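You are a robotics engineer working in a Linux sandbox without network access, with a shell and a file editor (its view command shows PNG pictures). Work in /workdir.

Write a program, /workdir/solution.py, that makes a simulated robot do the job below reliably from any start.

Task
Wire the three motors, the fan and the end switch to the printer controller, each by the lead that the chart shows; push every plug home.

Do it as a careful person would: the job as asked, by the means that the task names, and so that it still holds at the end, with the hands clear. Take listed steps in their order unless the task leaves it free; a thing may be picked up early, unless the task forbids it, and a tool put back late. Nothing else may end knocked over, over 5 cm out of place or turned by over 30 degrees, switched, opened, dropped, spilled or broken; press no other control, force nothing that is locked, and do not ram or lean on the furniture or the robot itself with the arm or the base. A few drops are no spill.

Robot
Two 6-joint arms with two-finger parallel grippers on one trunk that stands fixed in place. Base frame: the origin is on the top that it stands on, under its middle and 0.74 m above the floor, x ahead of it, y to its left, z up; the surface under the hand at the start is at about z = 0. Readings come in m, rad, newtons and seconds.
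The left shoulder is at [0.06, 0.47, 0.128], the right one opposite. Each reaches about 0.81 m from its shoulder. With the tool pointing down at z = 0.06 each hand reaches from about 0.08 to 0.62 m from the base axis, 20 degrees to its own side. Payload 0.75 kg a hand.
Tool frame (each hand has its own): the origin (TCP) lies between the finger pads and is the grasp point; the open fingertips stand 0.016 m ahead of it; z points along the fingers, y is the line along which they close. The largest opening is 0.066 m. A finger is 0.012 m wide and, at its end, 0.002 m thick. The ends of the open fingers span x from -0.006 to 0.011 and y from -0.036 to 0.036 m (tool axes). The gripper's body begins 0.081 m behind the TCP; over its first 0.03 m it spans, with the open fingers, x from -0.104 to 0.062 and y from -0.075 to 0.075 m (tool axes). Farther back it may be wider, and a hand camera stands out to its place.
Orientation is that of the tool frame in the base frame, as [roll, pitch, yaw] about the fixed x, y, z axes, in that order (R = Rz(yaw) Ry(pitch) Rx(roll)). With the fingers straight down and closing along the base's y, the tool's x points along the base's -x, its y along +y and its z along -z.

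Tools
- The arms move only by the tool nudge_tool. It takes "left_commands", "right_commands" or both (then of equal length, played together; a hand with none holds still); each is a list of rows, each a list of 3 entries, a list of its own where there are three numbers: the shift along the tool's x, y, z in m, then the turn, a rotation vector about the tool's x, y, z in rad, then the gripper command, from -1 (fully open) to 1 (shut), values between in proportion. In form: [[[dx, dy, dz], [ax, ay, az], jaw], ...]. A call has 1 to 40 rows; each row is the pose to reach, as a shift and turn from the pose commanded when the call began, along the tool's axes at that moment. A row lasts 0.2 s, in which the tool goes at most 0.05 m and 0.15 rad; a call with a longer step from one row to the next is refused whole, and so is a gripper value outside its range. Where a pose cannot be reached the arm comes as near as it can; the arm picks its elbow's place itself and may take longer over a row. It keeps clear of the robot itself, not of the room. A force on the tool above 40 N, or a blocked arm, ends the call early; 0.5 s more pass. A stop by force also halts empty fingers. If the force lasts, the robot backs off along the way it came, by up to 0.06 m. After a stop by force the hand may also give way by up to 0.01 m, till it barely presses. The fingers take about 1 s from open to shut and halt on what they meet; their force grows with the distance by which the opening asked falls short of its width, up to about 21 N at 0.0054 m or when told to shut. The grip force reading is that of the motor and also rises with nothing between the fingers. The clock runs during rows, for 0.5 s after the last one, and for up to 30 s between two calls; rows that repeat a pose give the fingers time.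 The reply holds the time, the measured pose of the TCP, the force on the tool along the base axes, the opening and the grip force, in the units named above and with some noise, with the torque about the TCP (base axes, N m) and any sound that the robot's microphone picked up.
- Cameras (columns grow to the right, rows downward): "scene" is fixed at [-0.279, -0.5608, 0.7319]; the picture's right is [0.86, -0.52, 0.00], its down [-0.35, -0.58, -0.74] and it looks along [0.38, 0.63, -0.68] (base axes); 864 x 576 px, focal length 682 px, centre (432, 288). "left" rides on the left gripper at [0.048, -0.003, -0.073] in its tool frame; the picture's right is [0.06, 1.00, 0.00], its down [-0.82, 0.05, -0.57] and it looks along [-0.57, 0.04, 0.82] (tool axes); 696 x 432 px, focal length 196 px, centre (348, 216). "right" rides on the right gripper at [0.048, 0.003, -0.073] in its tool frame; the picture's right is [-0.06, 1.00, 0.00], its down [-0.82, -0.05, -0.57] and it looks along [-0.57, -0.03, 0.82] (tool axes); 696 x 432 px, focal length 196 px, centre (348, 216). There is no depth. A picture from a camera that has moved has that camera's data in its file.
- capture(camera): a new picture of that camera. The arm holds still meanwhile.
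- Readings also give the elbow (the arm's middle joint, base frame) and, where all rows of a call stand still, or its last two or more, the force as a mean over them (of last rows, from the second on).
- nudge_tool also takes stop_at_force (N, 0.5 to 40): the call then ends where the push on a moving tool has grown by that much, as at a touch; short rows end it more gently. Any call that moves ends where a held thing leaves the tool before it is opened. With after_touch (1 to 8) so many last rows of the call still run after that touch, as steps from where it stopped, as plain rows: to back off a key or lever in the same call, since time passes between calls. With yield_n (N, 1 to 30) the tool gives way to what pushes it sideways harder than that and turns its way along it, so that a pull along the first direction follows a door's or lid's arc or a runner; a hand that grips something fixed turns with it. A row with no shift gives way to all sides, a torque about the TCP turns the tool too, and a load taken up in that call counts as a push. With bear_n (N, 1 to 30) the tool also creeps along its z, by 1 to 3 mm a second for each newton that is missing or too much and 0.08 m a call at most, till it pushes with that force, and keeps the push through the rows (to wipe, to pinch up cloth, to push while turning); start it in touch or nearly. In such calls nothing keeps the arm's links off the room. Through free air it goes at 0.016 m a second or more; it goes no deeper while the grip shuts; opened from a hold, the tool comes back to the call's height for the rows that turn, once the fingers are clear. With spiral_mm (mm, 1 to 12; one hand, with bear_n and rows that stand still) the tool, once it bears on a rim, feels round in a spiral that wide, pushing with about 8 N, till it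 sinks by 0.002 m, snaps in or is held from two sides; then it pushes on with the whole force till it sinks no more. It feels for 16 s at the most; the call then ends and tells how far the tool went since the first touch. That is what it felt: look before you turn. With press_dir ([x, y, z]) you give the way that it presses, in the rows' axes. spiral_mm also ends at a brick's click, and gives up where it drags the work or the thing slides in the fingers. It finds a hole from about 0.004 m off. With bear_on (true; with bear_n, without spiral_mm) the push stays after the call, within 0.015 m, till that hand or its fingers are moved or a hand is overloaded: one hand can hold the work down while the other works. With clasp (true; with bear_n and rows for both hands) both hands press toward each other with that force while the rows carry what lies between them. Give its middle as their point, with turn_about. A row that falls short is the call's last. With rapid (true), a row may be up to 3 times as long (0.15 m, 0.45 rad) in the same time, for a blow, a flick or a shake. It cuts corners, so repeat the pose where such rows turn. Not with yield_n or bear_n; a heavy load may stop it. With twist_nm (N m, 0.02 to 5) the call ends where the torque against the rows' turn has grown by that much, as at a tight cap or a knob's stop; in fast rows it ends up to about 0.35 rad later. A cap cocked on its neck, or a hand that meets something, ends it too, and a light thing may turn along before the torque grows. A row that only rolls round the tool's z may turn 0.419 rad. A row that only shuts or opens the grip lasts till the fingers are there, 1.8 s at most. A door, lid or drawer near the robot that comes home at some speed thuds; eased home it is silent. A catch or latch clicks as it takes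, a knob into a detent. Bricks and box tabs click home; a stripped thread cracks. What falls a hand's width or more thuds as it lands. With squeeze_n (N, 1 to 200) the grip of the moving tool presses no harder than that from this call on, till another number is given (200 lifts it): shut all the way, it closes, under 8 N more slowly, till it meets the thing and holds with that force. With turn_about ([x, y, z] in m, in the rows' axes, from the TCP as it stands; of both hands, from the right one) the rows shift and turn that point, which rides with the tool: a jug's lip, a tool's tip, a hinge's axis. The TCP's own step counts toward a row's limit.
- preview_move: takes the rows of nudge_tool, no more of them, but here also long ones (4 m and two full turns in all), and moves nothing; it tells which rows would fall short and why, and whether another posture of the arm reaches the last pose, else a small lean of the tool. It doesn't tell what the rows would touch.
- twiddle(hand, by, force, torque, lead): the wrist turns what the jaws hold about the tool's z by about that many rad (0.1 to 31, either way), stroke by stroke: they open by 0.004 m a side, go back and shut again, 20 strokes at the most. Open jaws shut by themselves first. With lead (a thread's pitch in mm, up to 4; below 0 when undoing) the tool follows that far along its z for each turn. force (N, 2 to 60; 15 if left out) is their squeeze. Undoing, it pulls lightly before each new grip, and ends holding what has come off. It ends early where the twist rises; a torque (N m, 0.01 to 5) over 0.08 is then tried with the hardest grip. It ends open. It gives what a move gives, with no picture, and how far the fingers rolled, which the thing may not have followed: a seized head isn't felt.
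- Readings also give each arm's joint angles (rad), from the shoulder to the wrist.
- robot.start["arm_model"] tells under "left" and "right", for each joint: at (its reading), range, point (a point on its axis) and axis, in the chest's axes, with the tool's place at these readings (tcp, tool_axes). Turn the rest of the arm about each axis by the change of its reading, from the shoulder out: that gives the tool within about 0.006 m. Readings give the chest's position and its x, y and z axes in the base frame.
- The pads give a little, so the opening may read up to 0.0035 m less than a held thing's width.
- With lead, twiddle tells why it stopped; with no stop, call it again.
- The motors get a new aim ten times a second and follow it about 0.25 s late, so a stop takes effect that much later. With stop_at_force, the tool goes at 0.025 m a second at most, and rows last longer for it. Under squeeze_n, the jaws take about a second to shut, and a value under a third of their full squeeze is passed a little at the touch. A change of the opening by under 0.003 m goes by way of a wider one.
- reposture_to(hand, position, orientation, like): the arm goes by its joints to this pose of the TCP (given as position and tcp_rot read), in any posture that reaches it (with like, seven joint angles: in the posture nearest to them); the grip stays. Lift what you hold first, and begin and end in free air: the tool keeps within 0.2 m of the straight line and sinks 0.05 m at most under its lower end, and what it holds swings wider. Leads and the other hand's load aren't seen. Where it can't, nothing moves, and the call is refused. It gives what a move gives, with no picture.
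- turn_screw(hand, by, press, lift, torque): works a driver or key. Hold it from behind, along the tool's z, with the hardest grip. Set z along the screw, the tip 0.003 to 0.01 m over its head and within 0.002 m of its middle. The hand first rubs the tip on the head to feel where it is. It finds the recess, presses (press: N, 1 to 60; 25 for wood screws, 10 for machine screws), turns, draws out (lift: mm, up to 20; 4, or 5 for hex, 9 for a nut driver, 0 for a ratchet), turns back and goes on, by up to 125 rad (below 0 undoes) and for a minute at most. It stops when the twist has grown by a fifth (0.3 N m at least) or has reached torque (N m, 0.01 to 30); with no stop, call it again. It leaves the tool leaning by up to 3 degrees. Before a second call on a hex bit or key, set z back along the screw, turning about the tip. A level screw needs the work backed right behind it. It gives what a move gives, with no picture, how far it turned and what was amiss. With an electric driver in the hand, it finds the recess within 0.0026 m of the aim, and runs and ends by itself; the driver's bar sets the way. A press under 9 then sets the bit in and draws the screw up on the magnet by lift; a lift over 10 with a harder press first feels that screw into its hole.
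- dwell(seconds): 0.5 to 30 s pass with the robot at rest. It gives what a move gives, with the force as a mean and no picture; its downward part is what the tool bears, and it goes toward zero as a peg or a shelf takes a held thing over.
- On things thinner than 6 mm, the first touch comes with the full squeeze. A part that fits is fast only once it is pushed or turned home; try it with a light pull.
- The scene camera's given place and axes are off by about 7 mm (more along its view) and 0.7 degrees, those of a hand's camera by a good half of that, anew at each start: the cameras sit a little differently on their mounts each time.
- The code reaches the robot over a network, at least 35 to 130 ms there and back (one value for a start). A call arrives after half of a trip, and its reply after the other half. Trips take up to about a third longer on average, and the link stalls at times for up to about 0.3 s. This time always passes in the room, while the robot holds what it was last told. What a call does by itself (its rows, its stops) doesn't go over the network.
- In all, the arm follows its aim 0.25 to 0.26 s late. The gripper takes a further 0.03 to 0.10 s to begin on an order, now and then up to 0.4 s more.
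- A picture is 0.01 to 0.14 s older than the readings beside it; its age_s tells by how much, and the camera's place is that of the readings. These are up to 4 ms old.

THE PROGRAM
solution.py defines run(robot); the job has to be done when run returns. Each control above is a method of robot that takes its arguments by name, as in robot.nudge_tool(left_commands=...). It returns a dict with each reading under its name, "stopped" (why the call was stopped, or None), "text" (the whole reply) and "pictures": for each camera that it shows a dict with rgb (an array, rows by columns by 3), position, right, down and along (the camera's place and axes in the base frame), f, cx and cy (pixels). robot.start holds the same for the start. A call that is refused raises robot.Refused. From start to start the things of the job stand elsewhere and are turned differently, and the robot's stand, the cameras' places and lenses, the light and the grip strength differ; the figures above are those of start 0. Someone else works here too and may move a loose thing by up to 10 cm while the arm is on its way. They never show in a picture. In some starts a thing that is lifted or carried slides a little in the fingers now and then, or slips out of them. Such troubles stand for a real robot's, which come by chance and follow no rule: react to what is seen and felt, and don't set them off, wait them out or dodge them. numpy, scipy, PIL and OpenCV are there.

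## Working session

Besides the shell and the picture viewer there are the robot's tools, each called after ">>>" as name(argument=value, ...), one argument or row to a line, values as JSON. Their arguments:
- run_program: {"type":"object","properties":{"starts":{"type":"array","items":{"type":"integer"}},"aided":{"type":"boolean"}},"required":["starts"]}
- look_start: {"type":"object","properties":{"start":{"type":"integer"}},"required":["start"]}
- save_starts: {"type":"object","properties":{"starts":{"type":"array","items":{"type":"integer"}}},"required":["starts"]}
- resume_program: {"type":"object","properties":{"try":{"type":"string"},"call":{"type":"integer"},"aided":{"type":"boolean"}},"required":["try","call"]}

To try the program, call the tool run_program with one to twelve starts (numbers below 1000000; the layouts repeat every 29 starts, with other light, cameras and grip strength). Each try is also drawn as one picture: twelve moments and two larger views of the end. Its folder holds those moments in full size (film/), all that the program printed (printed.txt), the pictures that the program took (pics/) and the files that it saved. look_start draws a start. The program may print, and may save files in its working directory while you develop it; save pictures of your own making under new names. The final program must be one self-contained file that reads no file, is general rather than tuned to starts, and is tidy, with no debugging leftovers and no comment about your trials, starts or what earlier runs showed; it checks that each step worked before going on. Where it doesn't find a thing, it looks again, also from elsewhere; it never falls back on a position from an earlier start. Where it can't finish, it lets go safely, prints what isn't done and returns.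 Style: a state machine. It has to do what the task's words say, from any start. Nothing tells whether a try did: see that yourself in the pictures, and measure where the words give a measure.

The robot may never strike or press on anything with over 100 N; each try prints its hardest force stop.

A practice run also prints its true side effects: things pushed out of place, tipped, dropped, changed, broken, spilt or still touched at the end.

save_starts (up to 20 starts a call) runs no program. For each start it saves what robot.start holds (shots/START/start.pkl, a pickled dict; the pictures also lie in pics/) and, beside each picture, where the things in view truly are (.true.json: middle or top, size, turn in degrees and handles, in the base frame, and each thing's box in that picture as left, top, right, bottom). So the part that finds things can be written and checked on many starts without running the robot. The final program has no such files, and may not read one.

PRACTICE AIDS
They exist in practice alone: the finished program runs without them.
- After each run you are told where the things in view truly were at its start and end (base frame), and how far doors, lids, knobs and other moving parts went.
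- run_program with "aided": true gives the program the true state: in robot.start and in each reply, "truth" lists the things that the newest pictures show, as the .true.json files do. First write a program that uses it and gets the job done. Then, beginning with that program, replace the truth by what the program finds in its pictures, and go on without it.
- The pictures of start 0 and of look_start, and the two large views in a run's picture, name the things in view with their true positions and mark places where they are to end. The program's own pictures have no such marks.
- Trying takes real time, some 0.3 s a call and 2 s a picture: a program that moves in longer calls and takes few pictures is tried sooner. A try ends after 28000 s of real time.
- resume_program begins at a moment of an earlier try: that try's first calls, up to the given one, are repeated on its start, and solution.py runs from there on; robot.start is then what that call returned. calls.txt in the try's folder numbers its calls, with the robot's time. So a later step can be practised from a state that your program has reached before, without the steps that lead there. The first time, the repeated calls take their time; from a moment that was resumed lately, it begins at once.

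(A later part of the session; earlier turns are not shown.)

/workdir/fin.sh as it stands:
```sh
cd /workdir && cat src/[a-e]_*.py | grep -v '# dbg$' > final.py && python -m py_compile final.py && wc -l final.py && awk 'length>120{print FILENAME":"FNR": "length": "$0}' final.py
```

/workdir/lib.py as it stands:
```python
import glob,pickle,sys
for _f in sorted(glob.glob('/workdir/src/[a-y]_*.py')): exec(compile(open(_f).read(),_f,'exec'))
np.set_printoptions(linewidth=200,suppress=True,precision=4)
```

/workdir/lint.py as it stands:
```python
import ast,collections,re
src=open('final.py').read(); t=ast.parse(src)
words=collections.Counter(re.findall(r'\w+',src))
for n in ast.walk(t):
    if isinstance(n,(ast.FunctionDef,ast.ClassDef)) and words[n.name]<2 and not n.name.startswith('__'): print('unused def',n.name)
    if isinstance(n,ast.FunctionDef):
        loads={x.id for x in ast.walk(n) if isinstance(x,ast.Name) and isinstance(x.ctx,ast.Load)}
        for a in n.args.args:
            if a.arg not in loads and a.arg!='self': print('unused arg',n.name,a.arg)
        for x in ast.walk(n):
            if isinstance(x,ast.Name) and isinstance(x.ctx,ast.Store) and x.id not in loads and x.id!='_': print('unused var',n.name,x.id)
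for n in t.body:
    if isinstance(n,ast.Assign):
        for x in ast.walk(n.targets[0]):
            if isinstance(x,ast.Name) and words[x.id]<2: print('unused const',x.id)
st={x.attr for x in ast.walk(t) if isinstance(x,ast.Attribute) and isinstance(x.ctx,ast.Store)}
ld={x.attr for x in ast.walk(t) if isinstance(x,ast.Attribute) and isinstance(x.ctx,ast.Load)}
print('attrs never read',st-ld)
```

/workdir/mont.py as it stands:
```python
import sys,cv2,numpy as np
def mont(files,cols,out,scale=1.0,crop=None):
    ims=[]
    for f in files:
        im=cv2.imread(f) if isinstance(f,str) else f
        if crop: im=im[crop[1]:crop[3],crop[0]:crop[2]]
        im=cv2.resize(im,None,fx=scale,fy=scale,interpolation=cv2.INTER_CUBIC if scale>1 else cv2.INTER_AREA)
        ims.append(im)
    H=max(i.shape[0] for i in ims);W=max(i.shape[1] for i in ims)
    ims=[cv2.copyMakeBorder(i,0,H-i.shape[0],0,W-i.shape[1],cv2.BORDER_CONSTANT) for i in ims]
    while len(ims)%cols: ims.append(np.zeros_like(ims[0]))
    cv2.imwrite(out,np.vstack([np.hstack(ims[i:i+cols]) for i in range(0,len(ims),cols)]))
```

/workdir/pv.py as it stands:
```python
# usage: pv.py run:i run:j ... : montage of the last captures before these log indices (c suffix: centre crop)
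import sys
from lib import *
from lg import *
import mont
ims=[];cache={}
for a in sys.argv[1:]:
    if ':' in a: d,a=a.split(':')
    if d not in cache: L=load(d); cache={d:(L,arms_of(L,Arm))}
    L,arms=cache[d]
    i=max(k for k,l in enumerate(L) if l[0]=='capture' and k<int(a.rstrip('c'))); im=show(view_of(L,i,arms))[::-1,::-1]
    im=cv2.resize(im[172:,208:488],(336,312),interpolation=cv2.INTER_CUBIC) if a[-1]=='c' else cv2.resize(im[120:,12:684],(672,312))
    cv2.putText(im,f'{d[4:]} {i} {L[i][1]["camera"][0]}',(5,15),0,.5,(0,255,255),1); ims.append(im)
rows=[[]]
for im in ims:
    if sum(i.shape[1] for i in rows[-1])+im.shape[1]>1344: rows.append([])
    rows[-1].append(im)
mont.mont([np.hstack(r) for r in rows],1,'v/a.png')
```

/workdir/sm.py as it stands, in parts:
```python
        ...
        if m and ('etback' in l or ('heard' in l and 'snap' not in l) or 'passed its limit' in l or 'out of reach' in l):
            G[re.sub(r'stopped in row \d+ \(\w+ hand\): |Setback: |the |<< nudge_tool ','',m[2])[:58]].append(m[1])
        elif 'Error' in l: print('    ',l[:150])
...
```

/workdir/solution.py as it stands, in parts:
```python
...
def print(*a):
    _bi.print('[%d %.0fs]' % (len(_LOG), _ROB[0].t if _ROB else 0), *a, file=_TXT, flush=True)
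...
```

```bash
cd /workdir; fl(){ grep -E "== (pick|tug|lay|carry|hand_over|press)|heard|Setback|^\[[0-9]+ [0-9]+s\] \{|lay at|spot " runs/$1/notes.txt | sed -E 's/ [0-9]+s\]/]/; s/  +/ /g; s/<< nudge_tool //' | awk -F'[][]' -v n=$2 '$2+0<n' | cut -c1-110 | sed -E 's/^\[([0-9]+)\] /\1 /' | tr '\n' ';' | sed "s/'//g; s/== //g"; echo; echo; }; fl 026_start116 300; fl 025_start87 270; fl 024_start58 290; OMP_NUM_THREADS=1 python pv.py 026_start116:48 75 110 170 230 265
```

```text
46 {0: red, 1: blue, 2: red, 3: green, 4: blue, 5: purple, 6: yellow, 7: green, 8: yellow,;46 pick [green] 7 left;50 spot body facing -14 left;57 lay [green] 7 left;58 lay at [0.16 0.017 0.006] -25.0 ;69 pick [red] 0 left;73 spot body facing 8 left;80 carry [red] 0 left;95 [heard: snap];114 pick [red] 2 right;121 spot body facing -72 left;133 carry [red] 2 left;151 [heard: snap];175 pick [purple] 9 left;179 spot nose facing -40 left;185 lay [purple] 9 left;186 lay at [ 0.18 -0.04 0.006] 0.0 ;205 pick [purple] 9 right;209 spot body facing -39 right;216 carry [purple] 9 right;233 [heard: snap];257 tug [purple] 5 right;269 lay [purple] 5 left;270 lay at [ 0.18 -0.04 0.006] 25.0 ;272 [heard: pop, pop];

46 {0: red, 1: blue, 2: red, 3: green, 4: blue, 5: purple, 6: yellow, 7: green, 8: yellow,;46 pick [green] 7 left;50 spot body facing -14 left;57 lay [green] 7 left;58 lay at [0.16 0.017 0.006] -25.0 ;69 pick [red] 0 left;73 spot body facing 7 left;80 carry [red] 0 left;95 [heard: snap];105 pick [red] 2 right;112 spot body facing -71 left;119 carry [red] 2 left;137 [heard: snap];161 pick [purple] 9 left;165 spot nose facing -23 left;171 lay [purple] 9 left;172 lay at [ 0.18 -0.04 0.006] 0.0 ;191 pick [purple] 9 right;195 spot body facing -43 right;202 carry [purple] 9 right;222 [heard: snap];238 tug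 [purple] 5 left;248 lay [purple] 5 left;249 lay at [ 0.18 -0.04 0.006] 25.0 ;251 [heard: pop, pop];

46 {0: red, 1: blue, 2: red, 3: green, 4: blue, 5: purple, 6: yellow, 7: green, 8: yellow,;46 pick [green] 7 left;50 spot body facing -15 left;57 lay [green] 7 left;58 lay at [0.16 0.018 0.006] -25.0 ;69 pick [red] 0 left;73 spot body facing 8 left;80 carry [red] 0 left;95 [heard: snap];105 pick [red] 2 right;112 spot body facing -70 left;119 carry [red] 2 left;134 [heard: snap];158 pick [purple] 9 left;162 spot nose facing -35 left;168 lay [purple] 9 left;169 lay at [ 0.18 -0.04 0.006] 0.0 ;180 pick [purple] 9 left;186 spot body facing -40 right;193 carry [purple] 9 right;209 [heard: snap];231 pick [purple] 5 left;253 tug [purple] 5 right;265 lay [purple] 5 left;266 lay at [ 0.18 -0.04 0.006] 25.0 ;268 [heard: pop, pop];
```

View /workdir/v/a.png

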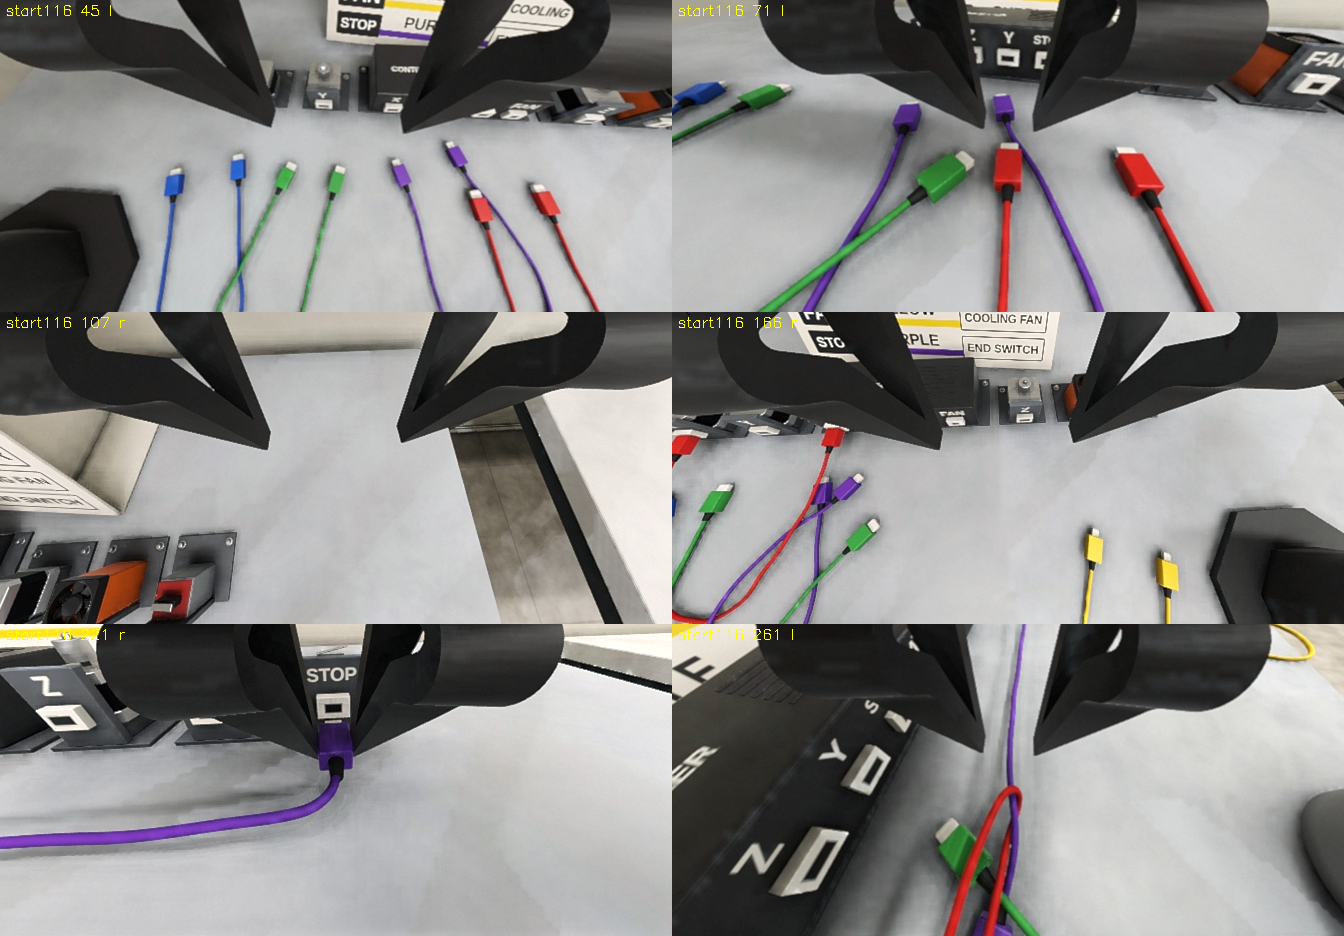

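```bash
cd /workdir; mkdir -p old/src_026 && cp src/* old/src_026/; sh fin.sh; python lint.py; cp final.py solution.py; grep -n -i "dbg\|truth\|pickle\|open(\|start [0-9]\|layout\|trial" solution.py; head -14 solution.py; tail -32 solution.py; md5sum solution.py
```

```text
1705 final.py
attrs never read set()
806:                             key=lambda trial: trial[0].share)
1059:        self.swells, self.trials = dict.fromkeys(HANDS, SWELL), itertools.cycle(LAYS)
1486:            goal, (heading, distance) = self.survey.mouths[self.target, 1], next(self.trials)
"""Wires three motors, a fan and an end switch to a printer controller, by the leads that the chart shows.

The hand cameras find the row of sockets, which also calibrates both arms, and read the chart. Each plug
is then found, taken, laid down again or handed over if need be, sighted against its socket and pushed in
till its catch is heard. At the end every socket is looked at, and a plug that stands out is pressed home.
The class Job at the end of this file is the state machine.
"""

import collections
import itertools
import re

import cv2
import numpy as np
    def lower(self):
        """Lowers what is held to the table, right there or in front of the devices."""
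        pose = self.arm.pose
        if self.table.among_devices(pose.p + [0.05, 0.0, 0.0]):
            pose.p[0] = self.survey.row.p[0] - 0.05
        self.arm.move(pose, Pose([*pose.p[:2], 0.025], pose.R), pace=0.015, free=False, stop_at_force=12)

    def finish(self):
        """Takes the hands clear and tells what is left undone."""
        try:
            if self.held is not None:
                self.lower()
                self.let_go()
            for arm in self.arms.values():
                self.park(arm)
        except (Setback, self.robot.Refused) as setback:
            print("The hand couldn't be parked:", setback)
            self.arm.grip(0.026)
            self.arm.rise(0.15)
        undone = [name + (" (no plug)" if index not in self.table.seated else " (plug not quite home)")
                  for index, (name, _, _) in enumerate(SOCKETS)
                  if index not in self.table.seated or self.gaps.get(index, 0.0) > ASKEW]
        if undone:
            print("Not done: " + ", ".join(undone))
        elif self.heard("snap") - self.heard("pop") < len(SOCKETS):
            print("All plugs are in their sockets, but not every catch was heard to take.")
        else:
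            print("All five leads are plugged in.")


def run(robot):
    Job(robot).run()
8240e2e29451570b0ec4de2c81c6cb8d  solution.py
```

```bash
cd /workdir; sed -i 's/key=lambda trial: trial\[0\].share/key=lambda option: option[0].share/' src/c_arm.py; sed -i 's/self\.trials/self.other_lays/g' src/e_task.py; sh fin.sh; python lint.py; cp final.py solution.py; grep -c -i trial solution.py; md5sum solution.py
```

```text
1705 final.py
attrs never read set()
0
316ce06eb88e55ed66a95291b0a35ede  solution.py
```

>>> run_program(
  starts=[145,155,160,20,21,22,23,24,25,26,27,28],
  aided=false,
)

```text
start 145: the program ran to its end; ended at 1139 s after 872 calls; force stops 0; side effects: none; picture: runs/027_start145/film.png
truly, at the start (base frame, m): red lead middle [0.066, -0.079, 0.003]; red plug middle [0.176, -0.022, 0.006], turned -81.0 degrees; red plug middle [0.188, -0.101, 0.006], turned -81.0 degrees; blue lead middle [0.076, 0.287, 0.003]; blue plug middle [0.177, 0.358, 0.006], turned -73.0 degrees; blue plug middle [0.201, 0.281, 0.006], turned -74.0 degrees; green lead middle [0.081, 0.214, 0.003]; green plug middle [0.195, 0.218, 0.006], turned -110.0 degrees; green plug middle [0.194, 0.152, 0.006], turned -104.0 degrees; yellow lead middle [0.011, -0.24, 0.003]; yellow plug middle [0.135, -0.242, 0.006], turned -110.0 degrees; yellow plug middle [0.107, -0.317, 0.006], turned -110.0 degrees; purple lead middle [0.116, -0.01, 0.003]; purple plug middle [0.208, 0.069, 0.006], turned -69.0 degrees; purple plug middle [0.236, -0.006, 0.006], turned -69.0 degrees; wiring chart middle [0.508, -0.033, 0.133], turned -96.0 degrees
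truly, at the end (base frame, m): red lead middle [0.213, 0.129, 0.02]; red plug middle [0.276, 0.27, 0.03], turned 90.0 degrees; red plug middle [0.276, 0.08, 0.03], turned -90.0 degrees; blue lead middle [0.171, 0.063, 0.016]; blue plug middle [0.276, 0.175, 0.03], turned -90.0 degrees; blue plug middle [0.277, 0.0, 0.03], turned -90.0 degrees; green lead middle [0.173, -0.066, 0.013]; green plug middle [0.276, 0.04, 0.03], turned -90.0 degrees; green plug middle [0.276, -0.175, 0.03], turned -90.0 degrees; yellow lead middle [0.166, -0.172, 0.013]; yellow plug middle [0.277, -0.08, 0.03], turned -90.0 degrees; yellow plug middle [0.277, -0.265, 0.03], turned -90.0 degrees; purple lead middle [0.206, -0.177, 0.014]; purple plug middle [0.276, -0.04, 0.03], turned 90.0 degrees; purple plug middle [0.276, -0.35, 0.03], turned 88.0 degrees; wiring chart middle [0.508, -0.033, 0.133], turned -96.0 degrees
Setback: the other hand didn't get the plug by its sides
All five leads are plugged in.

start 155: the program ran to its end; ended at 1063 s after 858 calls; force stops 0; side effects: none; picture: runs/027_start155/film.png
truly, at the start (base frame, m): red lead middle [0.115, -0.04, 0.003]; red plug middle [0.243, -0.014, 0.006], turned -109.0 degrees; red plug middle [0.217, -0.09, 0.006], turned -109.0 degrees; blue lead middle [0.073, 0.329, 0.003]; blue plug middle [0.196, 0.34, 0.006], turned -104.0 degrees; blue plug middle [0.177, 0.262, 0.006], turned -104.0 degrees; green lead middle [0.126, 0.161, 0.003]; green plug middle [0.25, 0.167, 0.006], turned -106.0 degrees; green plug middle [0.228, 0.09, 0.006], turned -106.0 degrees; yellow lead middle [0.095, -0.351, 0.003]; yellow plug middle [0.178, -0.259, 0.006], turned -61.0 degrees; yellow plug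 middle [0.217, -0.329, 0.006], turned -61.0 degrees; purple lead middle [0.048, -0.001, 0.003]; purple plug middle [0.172, 0.008, 0.006], turned -105.0 degrees; purple plug middle [0.152, -0.07, 0.006], turned -105.0 degrees; wiring chart middle [0.511, -0.107, 0.133], turned -88.0 degrees
truly, at the end (base frame, m): red lead middle [0.23, 0.138, 0.036]; red plug middle [0.277, 0.08, 0.03], turned 90.0 degrees; red plug middle [0.276, 0.27, 0.03], turned 91.0 degrees; blue lead middle [0.165, 0.087, 0.014]; blue plug middle [0.277, 0.175, 0.03], turned -90.0 degrees; blue plug middle [0.277, 0.0, 0.03], turned -90.0 degrees; green lead middle [0.17, -0.068, 0.014]; green plug middle [0.276, 0.04, 0.03], turned -90.0 degrees; green plug middle [0.276, -0.175, 0.03], turned -91.0 degrees; yellow lead middle [0.18, -0.14, 0.014]; yellow plug middle [0.276, -0.08, 0.03], turned -90.0 degrees; yellow plug middle [0.276, -0.265, 0.03], turned -90.0 degrees; purple lead middle [0.197, -0.18, 0.022]; purple plug middle [0.275, -0.041, 0.031], turned -87.0 degrees; purple plug middle [0.276, -0.349, 0.03], turned -92.0 degrees; wiring chart middle [0.511, -0.107, 0.133], turned -88.0 degrees
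Setback: the left hand didn't get there: it fell short
Setback: the fingers didn't close on the plug alone
All five leads are plugged in.

start 160: the program ran to its end; ended at 704 s after 579 calls; force stops 0; side effects: none; picture: runs/027_start160/film.png
truly, at the start (base frame, m): red lead middle [0.126, 0.006, 0.003]; red plug middle [0.25, 0.003, 0.006], turned -110.0 degrees; red plug middle [0.222, -0.072, 0.006], turned -110.0 degrees; blue lead middle [0.118, 0.349, 0.003]; blue plug middle [0.24, 0.332, 0.006], turned -117.0 degrees; blue plug middle [0.205, 0.261, 0.006], turned -117.0 degrees; green lead middle [0.07, 0.157, 0.003]; green plug middle [0.194, 0.157, 0.006], turned -109.0 degrees; green plug middle [0.169, 0.082, 0.006], turned -109.0 degrees; yellow lead middle [0.056, -0.367, 0.003]; yellow plug middle [0.16, -0.299, 0.006], turned -75.0 degrees; yellow plug middle [0.18, -0.376, 0.006], turned -75.0 degrees; purple lead middle [0.047, 0.006, 0.004]; purple plug middle [0.171, 0.006, 0.006], turned -109.0 degrees; purple plug middle [0.146, -0.07, 0.006], turned -109.0 degrees; wiring chart middle [0.523, -0.018, 0.133], turned -89.0 degrees
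truly, at the end (base frame, m): red lead middle [0.167, 0.175, 0.013]; red plug middle [0.276, 0.27, 0.03], turned -90.0 degrees; red plug middle [0.276, 0.08, 0.03], turned -90.0 degrees; blue lead middle [0.165, 0.087, 0.014]; blue plug middle [0.276, 0.175, 0.03], turned -90.0 degrees; blue plug middle [0.277, 0.0, 0.03], turned -90.0 degrees; green lead middle [0.169, -0.066, 0.013]; green plug middle [0.276, 0.04, 0.029], turned -90.0 degrees; green plug middle [0.277, -0.175, 0.03], turned -90.0 degrees; yellow lead middle [0.166, -0.174, 0.012]; yellow plug middle [0.276, -0.08, 0.03], turned -90.0 degrees; yellow plug middle [0.277, -0.265, 0.03], turned -90.0 degrees; purple lead middle [0.19, -0.195, 0.018]; purple plug middle [0.276, -0.04, 0.03], turned -90.0 degrees; purple plug middle [0.277, -0.35, 0.03], turned -90.0 degrees
All five leads are plugged in.

start 20: the program ran to its end; ended at 750 s after 594 calls; force stops 1, the hardest at 40 N; side effects: none; picture: runs/027_start20/film.png
truly, at the start (base frame, m): red lead middle [0.053, -0.139, 0.003]; red plug middle [0.166, -0.087, 0.006], turned -84.0 degrees; red plug middle [0.174, -0.167, 0.006], turned -84.0 degrees; blue lead middle [0.062, 0.282, 0.003]; blue plug middle [0.182, 0.311, 0.006], turned -95.0 degrees; blue plug middle [0.175, 0.231, 0.006], turned -95.0 degrees; green lead middle [-0.013, 0.053, 0.002]; green plug middle [0.106, 0.089, 0.006], turned -92.0 degrees; green plug middle [0.103, 0.01, 0.006], turned -92.0 degrees; yellow lead middle [0.101, -0.263, 0.003]; yellow plug middle [0.223, -0.24, 0.006], turned -98.0 degrees; yellow plug middle [0.212, -0.319, 0.006], turned -98.0 degrees; purple lead middle [0.134, -0.054, 0.007]; purple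 plug middle [0.219, 0.035, 0.006], turned -65.0 degrees; purple plug middle [0.252, -0.038, 0.006], turned -65.0 degrees; wiring chart middle [0.508, -0.058, 0.133], turned -86.0 degrees
truly, at the end (base frame, m): red lead middle [0.181, 0.139, 0.015]; red plug middle [0.276, 0.27, 0.03], turned -90.0 degrees; red plug middle [0.277, 0.08, 0.03], turned -90.0 degrees; blue lead middle [0.167, 0.1, 0.014]; blue plug middle [0.276, 0.175, 0.03], turned -90.0 degrees; blue plug middle [0.277, 0.0, 0.03], turned -90.0 degrees; green lead middle [0.169, -0.069, 0.013]; green plug middle [0.276, 0.04, 0.029], turned -90.0 degrees; green plug middle [0.276, -0.175, 0.03], turned -90.0 degrees; yellow lead middle [0.166, -0.171, 0.013]; yellow plug middle [0.276, -0.08, 0.03], turned -90.0 degrees; yellow plug middle [0.276, -0.265, 0.03], turned -90.0 degrees; purple lead middle [0.198, -0.188, 0.015]; purple plug middle [0.276, -0.04, 0.03], turned 90.0 degrees; purple plug middle [0.276, -0.35, 0.03], turned 89.0 degrees; wiring chart middle [0.508, -0.058, 0.133], turned -86.0 degrees
All five leads are plugged in.

start 21: the program ran to its end; ended at 775 s after 605 calls; force stops 0; side effects: none; picture: runs/027_start21/film.png
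truly, at the start (base frame, m): red lead middle [-0.034, -0.011, 0.002]; red plug middle [0.088, 0.01, 0.006], turned -99.0 degrees; red plug middle [0.075, -0.069, 0.006], turned -99.0 degrees; blue lead middle [0.145, 0.297, 0.003]; blue plug middle [0.222, 0.394, 0.006], turned -57.0 degrees; blue plug middle [0.265, 0.327, 0.006], turned -57.0 degrees; green lead middle [0.029, 0.153, 0.003]; green plug middle [0.148, 0.186, 0.006], turned -93.0 degrees; green plug middle [0.144, 0.106, 0.006], turned -93.0 degrees; yellow lead middle [-0.043, -0.288, 0.001]; yellow plug middle [0.061, -0.22, 0.006], turned -76.0 degrees; yellow plug middle [0.081, -0.297, 0.006], turned -76.0 degrees; purple lead middle [0.103, -0.048, 0.003]; purple plug middle [0.185, 0.044, 0.006], turned -61.0 degrees; purple plug middle [0.225, -0.025, 0.006], turned -61.0 degrees; wiring chart middle [0.494, -0.098, 0.133], turned -94.0 degrees
truly, at the end (base frame, m): red lead middle [0.171, 0.17, 0.011]; red plug middle [0.276, 0.27, 0.03], turned -90.0 degrees; red plug middle [0.276, 0.08, 0.03], turned -90.0 degrees; blue lead middle [0.165, 0.086, 0.015]; blue plug middle [0.276, 0.175, 0.03], turned -90.0 degrees; blue plug middle [0.277, 0.0, 0.03], turned -90.0 degrees; green lead middle [0.17, -0.064, 0.013]; green plug middle [0.276, 0.04, 0.03], turned -90.0 degrees; green plug middle [0.277, -0.175, 0.03], turned -90.0 degrees; yellow lead middle [0.166, -0.172, 0.014]; yellow plug middle [0.276, -0.08, 0.03], turned -90.0 degrees; yellow plug middle [0.277, -0.265, 0.03], turned -90.0 degrees; purple lead middle [0.191, -0.194, 0.013]; purple plug middle [0.276, -0.04, 0.03], turned -90.0 degrees; purple plug middle [0.276, -0.35, 0.03], turned -91.0 degrees; wiring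 chart middle [0.494, -0.098, 0.133], turned -94.0 degrees
All five leads are plugged in.

start 22: the program ran to its end; ended at 733 s after 572 calls; force stops 0; side effects: none; picture: runs/027_start22/film.png
truly, at the start (base frame, m): red lead middle [0.048, -0.173, 0.003]; red plug middle [0.166, -0.128, 0.006], turned -86.0 degrees; red plug middle [0.165, -0.208, 0.006], turned -88.0 degrees; blue lead middle [0.083, 0.281, 0.003]; blue plug middle [0.204, 0.308, 0.006], turned -97.0 degrees; blue plug middle [0.195, 0.228, 0.006], turned -97.0 degrees; green lead middle [0.018, 0.126, 0.003]; green plug middle [0.13, 0.181, 0.006], turned -83.0 degrees; green plug middle [0.14, 0.101, 0.006], turned -83.0 degrees; yellow lead middle [0.105, -0.334, 0.003]; yellow plug middle [0.211, -0.269, 0.006], turned -77.0 degrees; yellow plug middle [0.229, -0.347, 0.006], turned -77.0 degrees; purple lead middle [0.095, -0.094, 0.004]; purple plug middle [0.217, -0.067, 0.006], turned -93.0 degrees; purple plug middle [0.206, -0.147, 0.006], turned -95.0 degrees; wiring chart middle [0.507, -0.008, 0.133], turned -97.0 degrees
truly, at the end (base frame, m): red lead middle [0.174, 0.15, 0.014]; red plug middle [0.276, 0.27, 0.03], turned -90.0 degrees; red plug middle [0.277, 0.08, 0.03], turned -90.0 degrees; blue lead middle [0.169, 0.108, 0.015]; blue plug middle [0.276, 0.175, 0.03], turned -90.0 degrees; blue plug middle [0.277, 0.0, 0.03], turned -90.0 degrees; green lead middle [0.17, -0.068, 0.014]; green plug middle [0.277, 0.04, 0.03], turned -90.0 degrees; green plug middle [0.277, -0.175, 0.03], turned -90.0 degrees; yellow lead middle [0.166, -0.173, 0.012]; yellow plug middle [0.276, -0.08, 0.03], turned -89.0 degrees; yellow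 plug middle [0.276, -0.265, 0.03], turned -90.0 degrees; purple lead middle [0.191, -0.193, 0.019]; purple plug middle [0.276, -0.35, 0.03], turned 89.0 degrees; purple plug middle [0.276, -0.04, 0.03], turned 90.0 degrees
All five leads are plugged in.

start 23: the program ran to its end; ended at 961 s after 762 calls; force stops 0; side effects: none; picture: runs/027_start23/film.png
truly, at the start (base frame, m): red lead middle [-0.011, -0.037, 0.003]; red plug middle [0.078, 0.049, 0.006], turned -65.0 degrees; red plug middle [0.112, -0.023, 0.006], turned -65.0 degrees; blue lead middle [0.02, 0.184, 0.004]; blue plug middle [0.088, 0.281, 0.006], turned -56.0 degrees; blue plug middle [0.142, 0.224, 0.006], turned -55.0 degrees; green lead middle [0.124, 0.212, 0.003]; green plug middle [0.238, 0.261, 0.006], turned -85.0 degrees; green plug middle [0.243, 0.181, 0.006], turned -84.0 degrees; yellow lead middle [0.067, -0.224, 0.003]; yellow plug middle [0.181, -0.176, 0.006], turned -86.0 degrees; yellow plug middle [0.187, -0.255, 0.006], turned -86.0 degrees; purple lead middle [0.108, 0.049, 0.003]; purple plug middle [0.226, 0.086, 0.006], turned -92.0 degrees; purple plug middle [0.224, 0.006, 0.006], turned -92.0 degrees; wiring chart middle [0.501, 0.167, 0.133], turned -85.0 degrees
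truly, at the end (base frame, m): red lead middle [0.215, 0.196, 0.022]; red plug middle [0.277, 0.13, 0.03], turned 90.0 degrees; red plug middle [0.276, 0.32, 0.03], turned -90.0 degrees; blue lead middle [0.165, 0.135, 0.015]; blue plug middle [0.277, 0.225, 0.03], turned -90.0 degrees; blue plug middle [0.277, 0.05, 0.03], turned -90.0 degrees; green lead middle [0.174, -0.02, 0.02]; green plug middle [0.276, 0.09, 0.03], turned -90.0 degrees; green plug middle [0.276, -0.125, 0.03], turned -90.0 degrees; yellow lead middle [0.166, -0.122, 0.013]; yellow plug middle [0.276, -0.03, 0.03], turned -90.0 degrees; yellow plug middle [0.276, -0.215, 0.03], turned -90.0 degrees; purple lead middle [0.19, -0.143, 0.019]; purple plug middle [0.276, 0.01, 0.031], turned -88.0 degrees; purple plug middle [0.276, -0.3, 0.03], turned -91.0 degrees; wiring chart middle [0.501, 0.167, 0.133], turned -85.0 degrees
All five leads are plugged in.

start 24: the program ran to its end; ended at 1039 s after 813 calls; force stops 0; side effects: none; picture: runs/027_start24/film.png
truly, at the start (base frame, m): red lead middle [0.086, -0.183, 0.007]; red plug middle [0.201, -0.144, 0.006], turned -91.0 degrees; red plug middle [0.199, -0.224, 0.006], turned -91.0 degrees; blue lead middle [-0.002, 0.255, 0.003]; blue plug middle [0.119, 0.225, 0.006], turned -123.0 degrees; blue plug middle [0.075, 0.158, 0.006], turned -123.0 degrees; green lead middle [0.111, 0.012, 0.003]; green plug middle [0.187, 0.102, 0.006], turned -64.0 degrees; green plug middle [0.238, 0.038, 0.006], turned -58.0 degrees; yellow lead middle [0.002, -0.157, 0.003]; yellow plug middle [0.101, -0.231, 0.006], turned -108.0 degrees; purple lead middle [0.061, -0.021, 0.003]; purple plug middle [0.159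, 0.043, 0.006], turned -75.0 degrees; purple plug middle [0.189, -0.02, 0.006], turned -71.0 degrees; wiring chart middle [0.495, 0.018, 0.133], turned -89.0 degrees
truly, at the end (base frame, m): red lead middle [0.168, 0.17, 0.016]; red plug middle [0.277, 0.27, 0.03], turned -90.0 degrees; red plug middle [0.277, 0.08, 0.03], turned -90.0 degrees; blue lead middle [0.165, 0.084, 0.015]; blue plug middle [0.276, 0.175, 0.03], turned -90.0 degrees; blue plug middle [0.276, 0.0, 0.03], turned -90.0 degrees; green lead middle [0.192, -0.08, 0.017]; green plug middle [0.276, -0.175, 0.03], turned -90.0 degrees; green plug middle [0.276, 0.04, 0.03], turned -90.0 degrees; yellow lead middle [0.167, -0.161, 0.012]; yellow plug middle [0.276, -0.081, 0.03], turned -88.0 degrees; yellow plug middle [0.276, -0.265, 0.03], turned -92.0 degrees; purple lead middle [0.203, -0.176, 0.02]; purple plug middle [0.276, -0.04, 0.029], turned -90.0 degrees; purple plug middle [0.276, -0.35, 0.03], turned -92.0 degrees
Setback: the plug has slipped
All five leads are plugged in.

start 25: the program ran to its end; ended at 721 s after 570 calls; force stops 0; side effects: none; picture: runs/027_start25/film.png
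truly, at the start (base frame, m): red lead middle [0.121, -0.148, 0.003]; red plug middle [0.241, -0.114, 0.006], turned -93.0 degrees; red plug middle [0.236, -0.194, 0.006], turned -93.0 degrees; blue lead middle [-0.002, 0.314, 0.003]; blue plug middle [0.119, 0.34, 0.006], turned -97.0 degrees; blue plug middle [0.11, 0.261, 0.006], turned -97.0 degrees; green lead middle [0.03, 0.167, 0.003]; green plug middle [0.153, 0.181, 0.006], turned -102.0 degrees; green plug middle [0.136, 0.103, 0.006], turned -102.0 degrees; yellow lead middle [-0.004, -0.346, 0.003]; yellow plug middle [0.082, -0.256, 0.006], turned -62.0 degrees; yellow plug middle [0.119, -0.327, 0.006], turned -62.0 degrees; purple lead middle [0.054, -0.044, 0.003]; purple plug middle [0.144, 0.041, 0.006], turned -66.0 degrees; purple plug middle [0.177, -0.032, 0.006], turned -66.0 degrees; wiring chart middle [0.51, 0.034, 0.133], turned -88.0 degrees
truly, at the end (base frame, m): red lead middle [0.189, 0.135, 0.015]; red plug middle [0.276, 0.27, 0.03], turned -90.0 degrees; red plug middle [0.277, 0.08, 0.03], turned -90.0 degrees; blue lead middle [0.165, 0.086, 0.014]; blue plug middle [0.277, 0.175, 0.03], turned -90.0 degrees; blue plug middle [0.277, 0.0, 0.03], turned -90.0 degrees; green lead middle [0.17, -0.064, 0.014]; green plug middle [0.276, 0.04, 0.03], turned -90.0 degrees; green plug middle [0.276, -0.175, 0.03], turned -90.0 degrees; yellow lead middle [0.166, -0.172, 0.013]; yellow plug middle [0.277, -0.08, 0.03], turned -90.0 degrees; yellow plug middle [0.276, -0.265, 0.03], turned -90.0 degrees; purple lead middle [0.191, -0.195, 0.013]; purple plug middle [0.276, -0.04, 0.03], turned -90.0 degrees; purple plug middle [0.276, -0.35, 0.03], turned -91.0 degrees
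All five leads are plugged in.

start 26: the program ran to its end; ended at 663 s after 548 calls; force stops 0; side effects: none; picture: runs/027_start26/film.png
truly, at the start (base frame, m): red lead middle [0.102, -0.235, 0.003]; red plug middle [0.185, -0.15, 0.006], turned -57.0 degrees; red plug middle [0.229, -0.217, 0.006], turned -57.0 degrees; blue lead middle [0.125, 0.238, 0.003]; blue plug middle [0.204, 0.273, 0.006], turned -52.0 degrees; blue plug middle [0.253, 0.21, 0.006], turned -52.0 degrees; green lead middle [0.04, 0.151, 0.003]; green plug middle [0.144, 0.219, 0.006], turned -76.0 degrees; green plug middle [0.163, 0.141, 0.006], turned -76.0 degrees; yellow lead middle [0.039, -0.341, 0.003]; yellow plug middle [0.146, -0.277, 0.006], turned -78.0 degrees; yellow plug middle [0.162, -0.355, 0.006], turned -78.0 degrees; purple lead middle [0.117, -0.027, 0.003]; purple plug middle [0.211, 0.054, 0.006], turned -68.0 degrees; purple plug middle [0.241, -0.021, 0.006], turned -68.0 degrees; wiring chart middle [0.507, -0.024, 0.133], turned -91.0 degrees
truly, at the end (base frame, m): red lead middle [0.187, 0.138, 0.016]; red plug middle [0.276, 0.27, 0.03], turned -89.0 degrees; red plug middle [0.276, 0.08, 0.03], turned -90.0 degrees; blue lead middle [0.177, 0.112, 0.016]; blue plug middle [0.277, 0.175, 0.03], turned -90.0 degrees; blue plug middle [0.276, 0.0, 0.03], turned -90.0 degrees; green lead middle [0.17, -0.061, 0.013]; green plug middle [0.276, 0.04, 0.03], turned -90.0 degrees; green plug middle [0.276, -0.175, 0.029], turned -90.0 degrees; yellow lead middle [0.167, -0.174, 0.012]; yellow plug middle [0.276, -0.08, 0.03], turned -90.0 degrees; yellow plug middle [0.276, -0.265, 0.03], turned -90.0 degrees; purple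 lead middle [0.19, -0.193, 0.017]; purple plug middle [0.276, -0.04, 0.03], turned -90.0 degrees; purple plug middle [0.276, -0.35, 0.03], turned -91.0 degrees; wiring chart middle [0.507, -0.024, 0.133], turned -91.0 degrees
All five leads are plugged in.

start 27: the program ran to its end; ended at 759 s after 610 calls; force stops 0; side effects: none; picture: runs/027_start27/film.png
truly, at the start (base frame, m): red lead middle [0.132, -0.073, 0.003]; red plug middle [0.253, -0.088, 0.006], turned -113.0 degrees; red plug middle [0.221, -0.16, 0.006], turned -118.0 degrees; blue lead middle [0.057, 0.356, 0.003]; blue plug middle [0.18, 0.341, 0.006], turned -116.0 degrees; blue plug middle [0.145, 0.269, 0.006], turned -116.0 degrees; green lead middle [0.031, 0.102, 0.003]; green plug middle [0.126, 0.181, 0.006], turned -69.0 degrees; green plug middle [0.155, 0.106, 0.006], turned -69.0 degrees; yellow lead middle [0.007, -0.253, 0.003]; yellow plug middle [0.124, -0.212, 0.006], turned -90.0 degrees; yellow plug middle [0.125, -0.292, 0.006], turned -90.0 degrees; purple lead middle [0.081, -0.016, 0.003]; purple plug middle [0.193, 0.036, 0.006], turned -83.0 degrees; purple plug middle [0.203, -0.044, 0.006], turned -85.0 degrees; wiring chart middle [0.512, 0.017, 0.133], turned -87.0 degrees
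truly, at the end (base frame, m): red lead middle [0.167, 0.167, 0.013]; red plug middle [0.276, 0.27, 0.03], turned -90.0 degrees; red plug middle [0.277, 0.08, 0.03], turned -90.0 degrees; blue lead middle [0.165, 0.086, 0.015]; blue plug middle [0.277, 0.175, 0.03], turned -90.0 degrees; blue plug middle [0.276, 0.0, 0.03], turned -90.0 degrees; green lead middle [0.17, -0.072, 0.013]; green plug middle [0.277, 0.04, 0.03], turned -90.0 degrees; green plug middle [0.276, -0.175, 0.03], turned -90.0 degrees; yellow lead middle [0.166, -0.173, 0.012]; yellow plug middle [0.276, -0.08, 0.03], turned -90.0 degrees; yellow plug middle [0.276, -0.265, 0.03], turned -90.0 degrees; purple lead middle [0.198, -0.192, 0.026]; purple plug middle [0.276, -0.349, 0.029], turned -94.0 degrees; purple plug middle [0.276, -0.04, 0.03], turned 90.0 degrees
Setback: there is no way to a free place
All five leads are plugged in.

start 28: the program ran to its end; ended at 620 s after 500 calls; force stops 0; side effects: none; picture: runs/027_start28/film.png
truly, at the start (base frame, m): red lead middle [0.131, -0.154, 0.003]; red plug middle [0.209, -0.057, 0.006], turned -58.0 degrees; red plug middle [0.252, -0.125, 0.006], turned -58.0 degrees; blue lead middle [0.147, 0.378, 0.003]; blue plug middle [0.271, 0.373, 0.006], turned -112.0 degrees; blue plug middle [0.241, 0.298, 0.006], turned -112.0 degrees; green lead middle [0.001, 0.078, 0.003]; green plug middle [0.124, 0.082, 0.006], turned -106.0 degrees; green plug middle [0.101, 0.006, 0.006], turned -107.0 degrees; yellow lead middle [0.027, -0.313, 0.003]; yellow plug middle [0.138, -0.259, 0.006], turned -83.0 degrees; yellow plug middle [0.148, -0.338, 0.006], turned -83.0 degrees; purple lead middle [0.082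, 0.089, 0.003]; purple plug middle [0.204, 0.066, 0.006], turned -120.0 degrees; purple plug middle [0.165, -0.004, 0.006], turned -120.0 degrees; wiring chart middle [0.517, 0.042, 0.133], turned -87.0 degrees
truly, at the end (base frame, m): red lead middle [0.167, 0.174, 0.013]; red plug middle [0.276, 0.27, 0.03], turned -90.0 degrees; red plug middle [0.276, 0.08, 0.03], turned -90.0 degrees; blue lead middle [0.165, 0.086, 0.015]; blue plug middle [0.276, 0.175, 0.03], turned -90.0 degrees; blue plug middle [0.276, 0.0, 0.03], turned -90.0 degrees; green lead middle [0.17, -0.067, 0.013]; green plug middle [0.276, 0.04, 0.03], turned -90.0 degrees; green plug middle [0.276, -0.175, 0.029], turned -90.0 degrees; yellow lead middle [0.167, -0.178, 0.011]; yellow plug middle [0.276, -0.08, 0.029], turned -90.0 degrees; yellow plug middle [0.276, -0.265, 0.03], turned -90.0 degrees; purple lead middle [0.19, -0.194, 0.015]; purple plug middle [0.276, -0.04, 0.03], turned -90.0 degrees; purple plug middle [0.276, -0.35, 0.029], turned -90.0 degrees; wiring chart middle [0.517, 0.042, 0.133], turned -87.0 degrees
All five leads are plugged in.
```

```bash
cd /workdir; md5sum solution.py runs/027_start20/solution.py; ls runs/027_start20 runs/027_start20/film; for s in 145 155 160 20 21 22 23 24 25 26 27 28; do echo "$s: $(tr '\n' '|' < runs/027_start$s/printed.txt | cut -c1-200)"; done; grep -v "nudge_tool$\|capture$\|preview_move$" runs/027_start20/calls.txt | head; python -c "
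import cv2,glob
for f in sorted(glob.glob('runs/027_start20/film/*'))[-3:]+['runs/027_start20/film.png']:
    i=cv2.imread(f); print(f,None if i is None else i.shape)"
```

```text
316ce06eb88e55ed66a95291b0a35ede  solution.py
316ce06eb88e55ed66a95291b0a35ede  runs/027_start20/solution.py
runs/027_start20:
calls.txt
film
film.png
pics
printed.txt
solution.py

runs/027_start20/film:
00_0s.png
01_42s.png
02_65s.png
03_106s.png
04_134s.png
05_189s.png
06_236s.png
07_325s.png
08_403s.png
09_559s.png
10_654s.png
11_750s.png
145: Setback: the other hand didn't get the plug by its sides|All five leads are plugged in.|
155: Setback: the left hand didn't get there: it fell short|Setback: the fingers didn't close on the plug alone|All five leads are plugged in.|
160: All five leads are plugged in.|
20: All five leads are plugged in.|
21: All five leads are plugged in.|
22: All five leads are plugged in.|
23: All five leads are plugged in.|
24: Setback: the plug has slipped|All five leads are plugged in.|
25: All five leads are plugged in.|
26: All five leads are plugged in.|
27: Setback: there is no way to a free place|All five leads are plugged in.|
28: All five leads are plugged in.|
runs/027_start20/film/09_559s.png (400, 640, 3)
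runs/027_start20/film/10_654s.png (400, 640, 3)
runs/027_start20/film/11_750s.png (400, 640, 3)
runs/027_start20/film.png (1000, 1280, 3)
```

View /workdir/runs/027_start20/film.png

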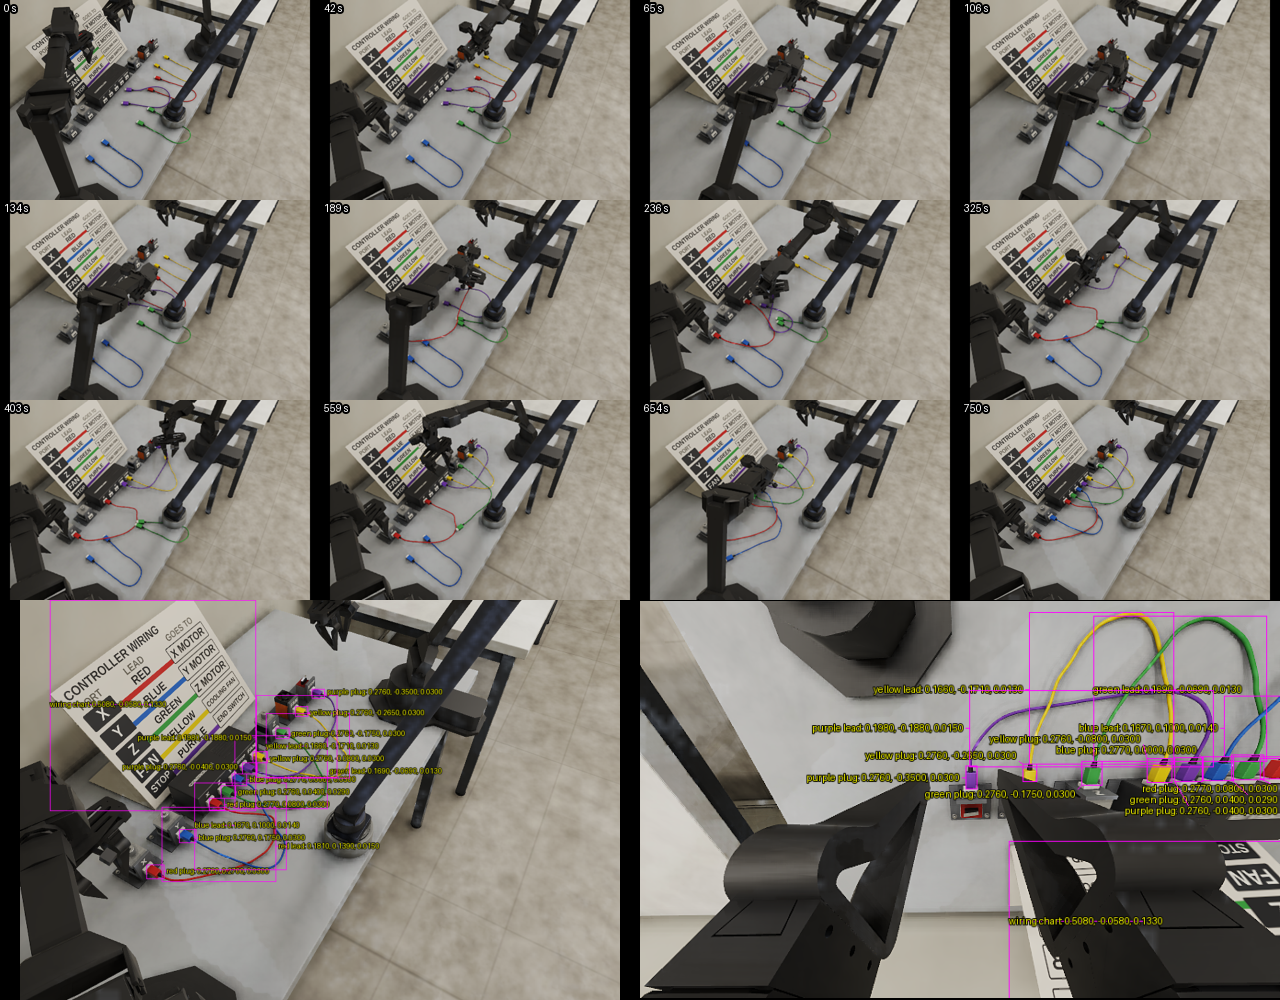

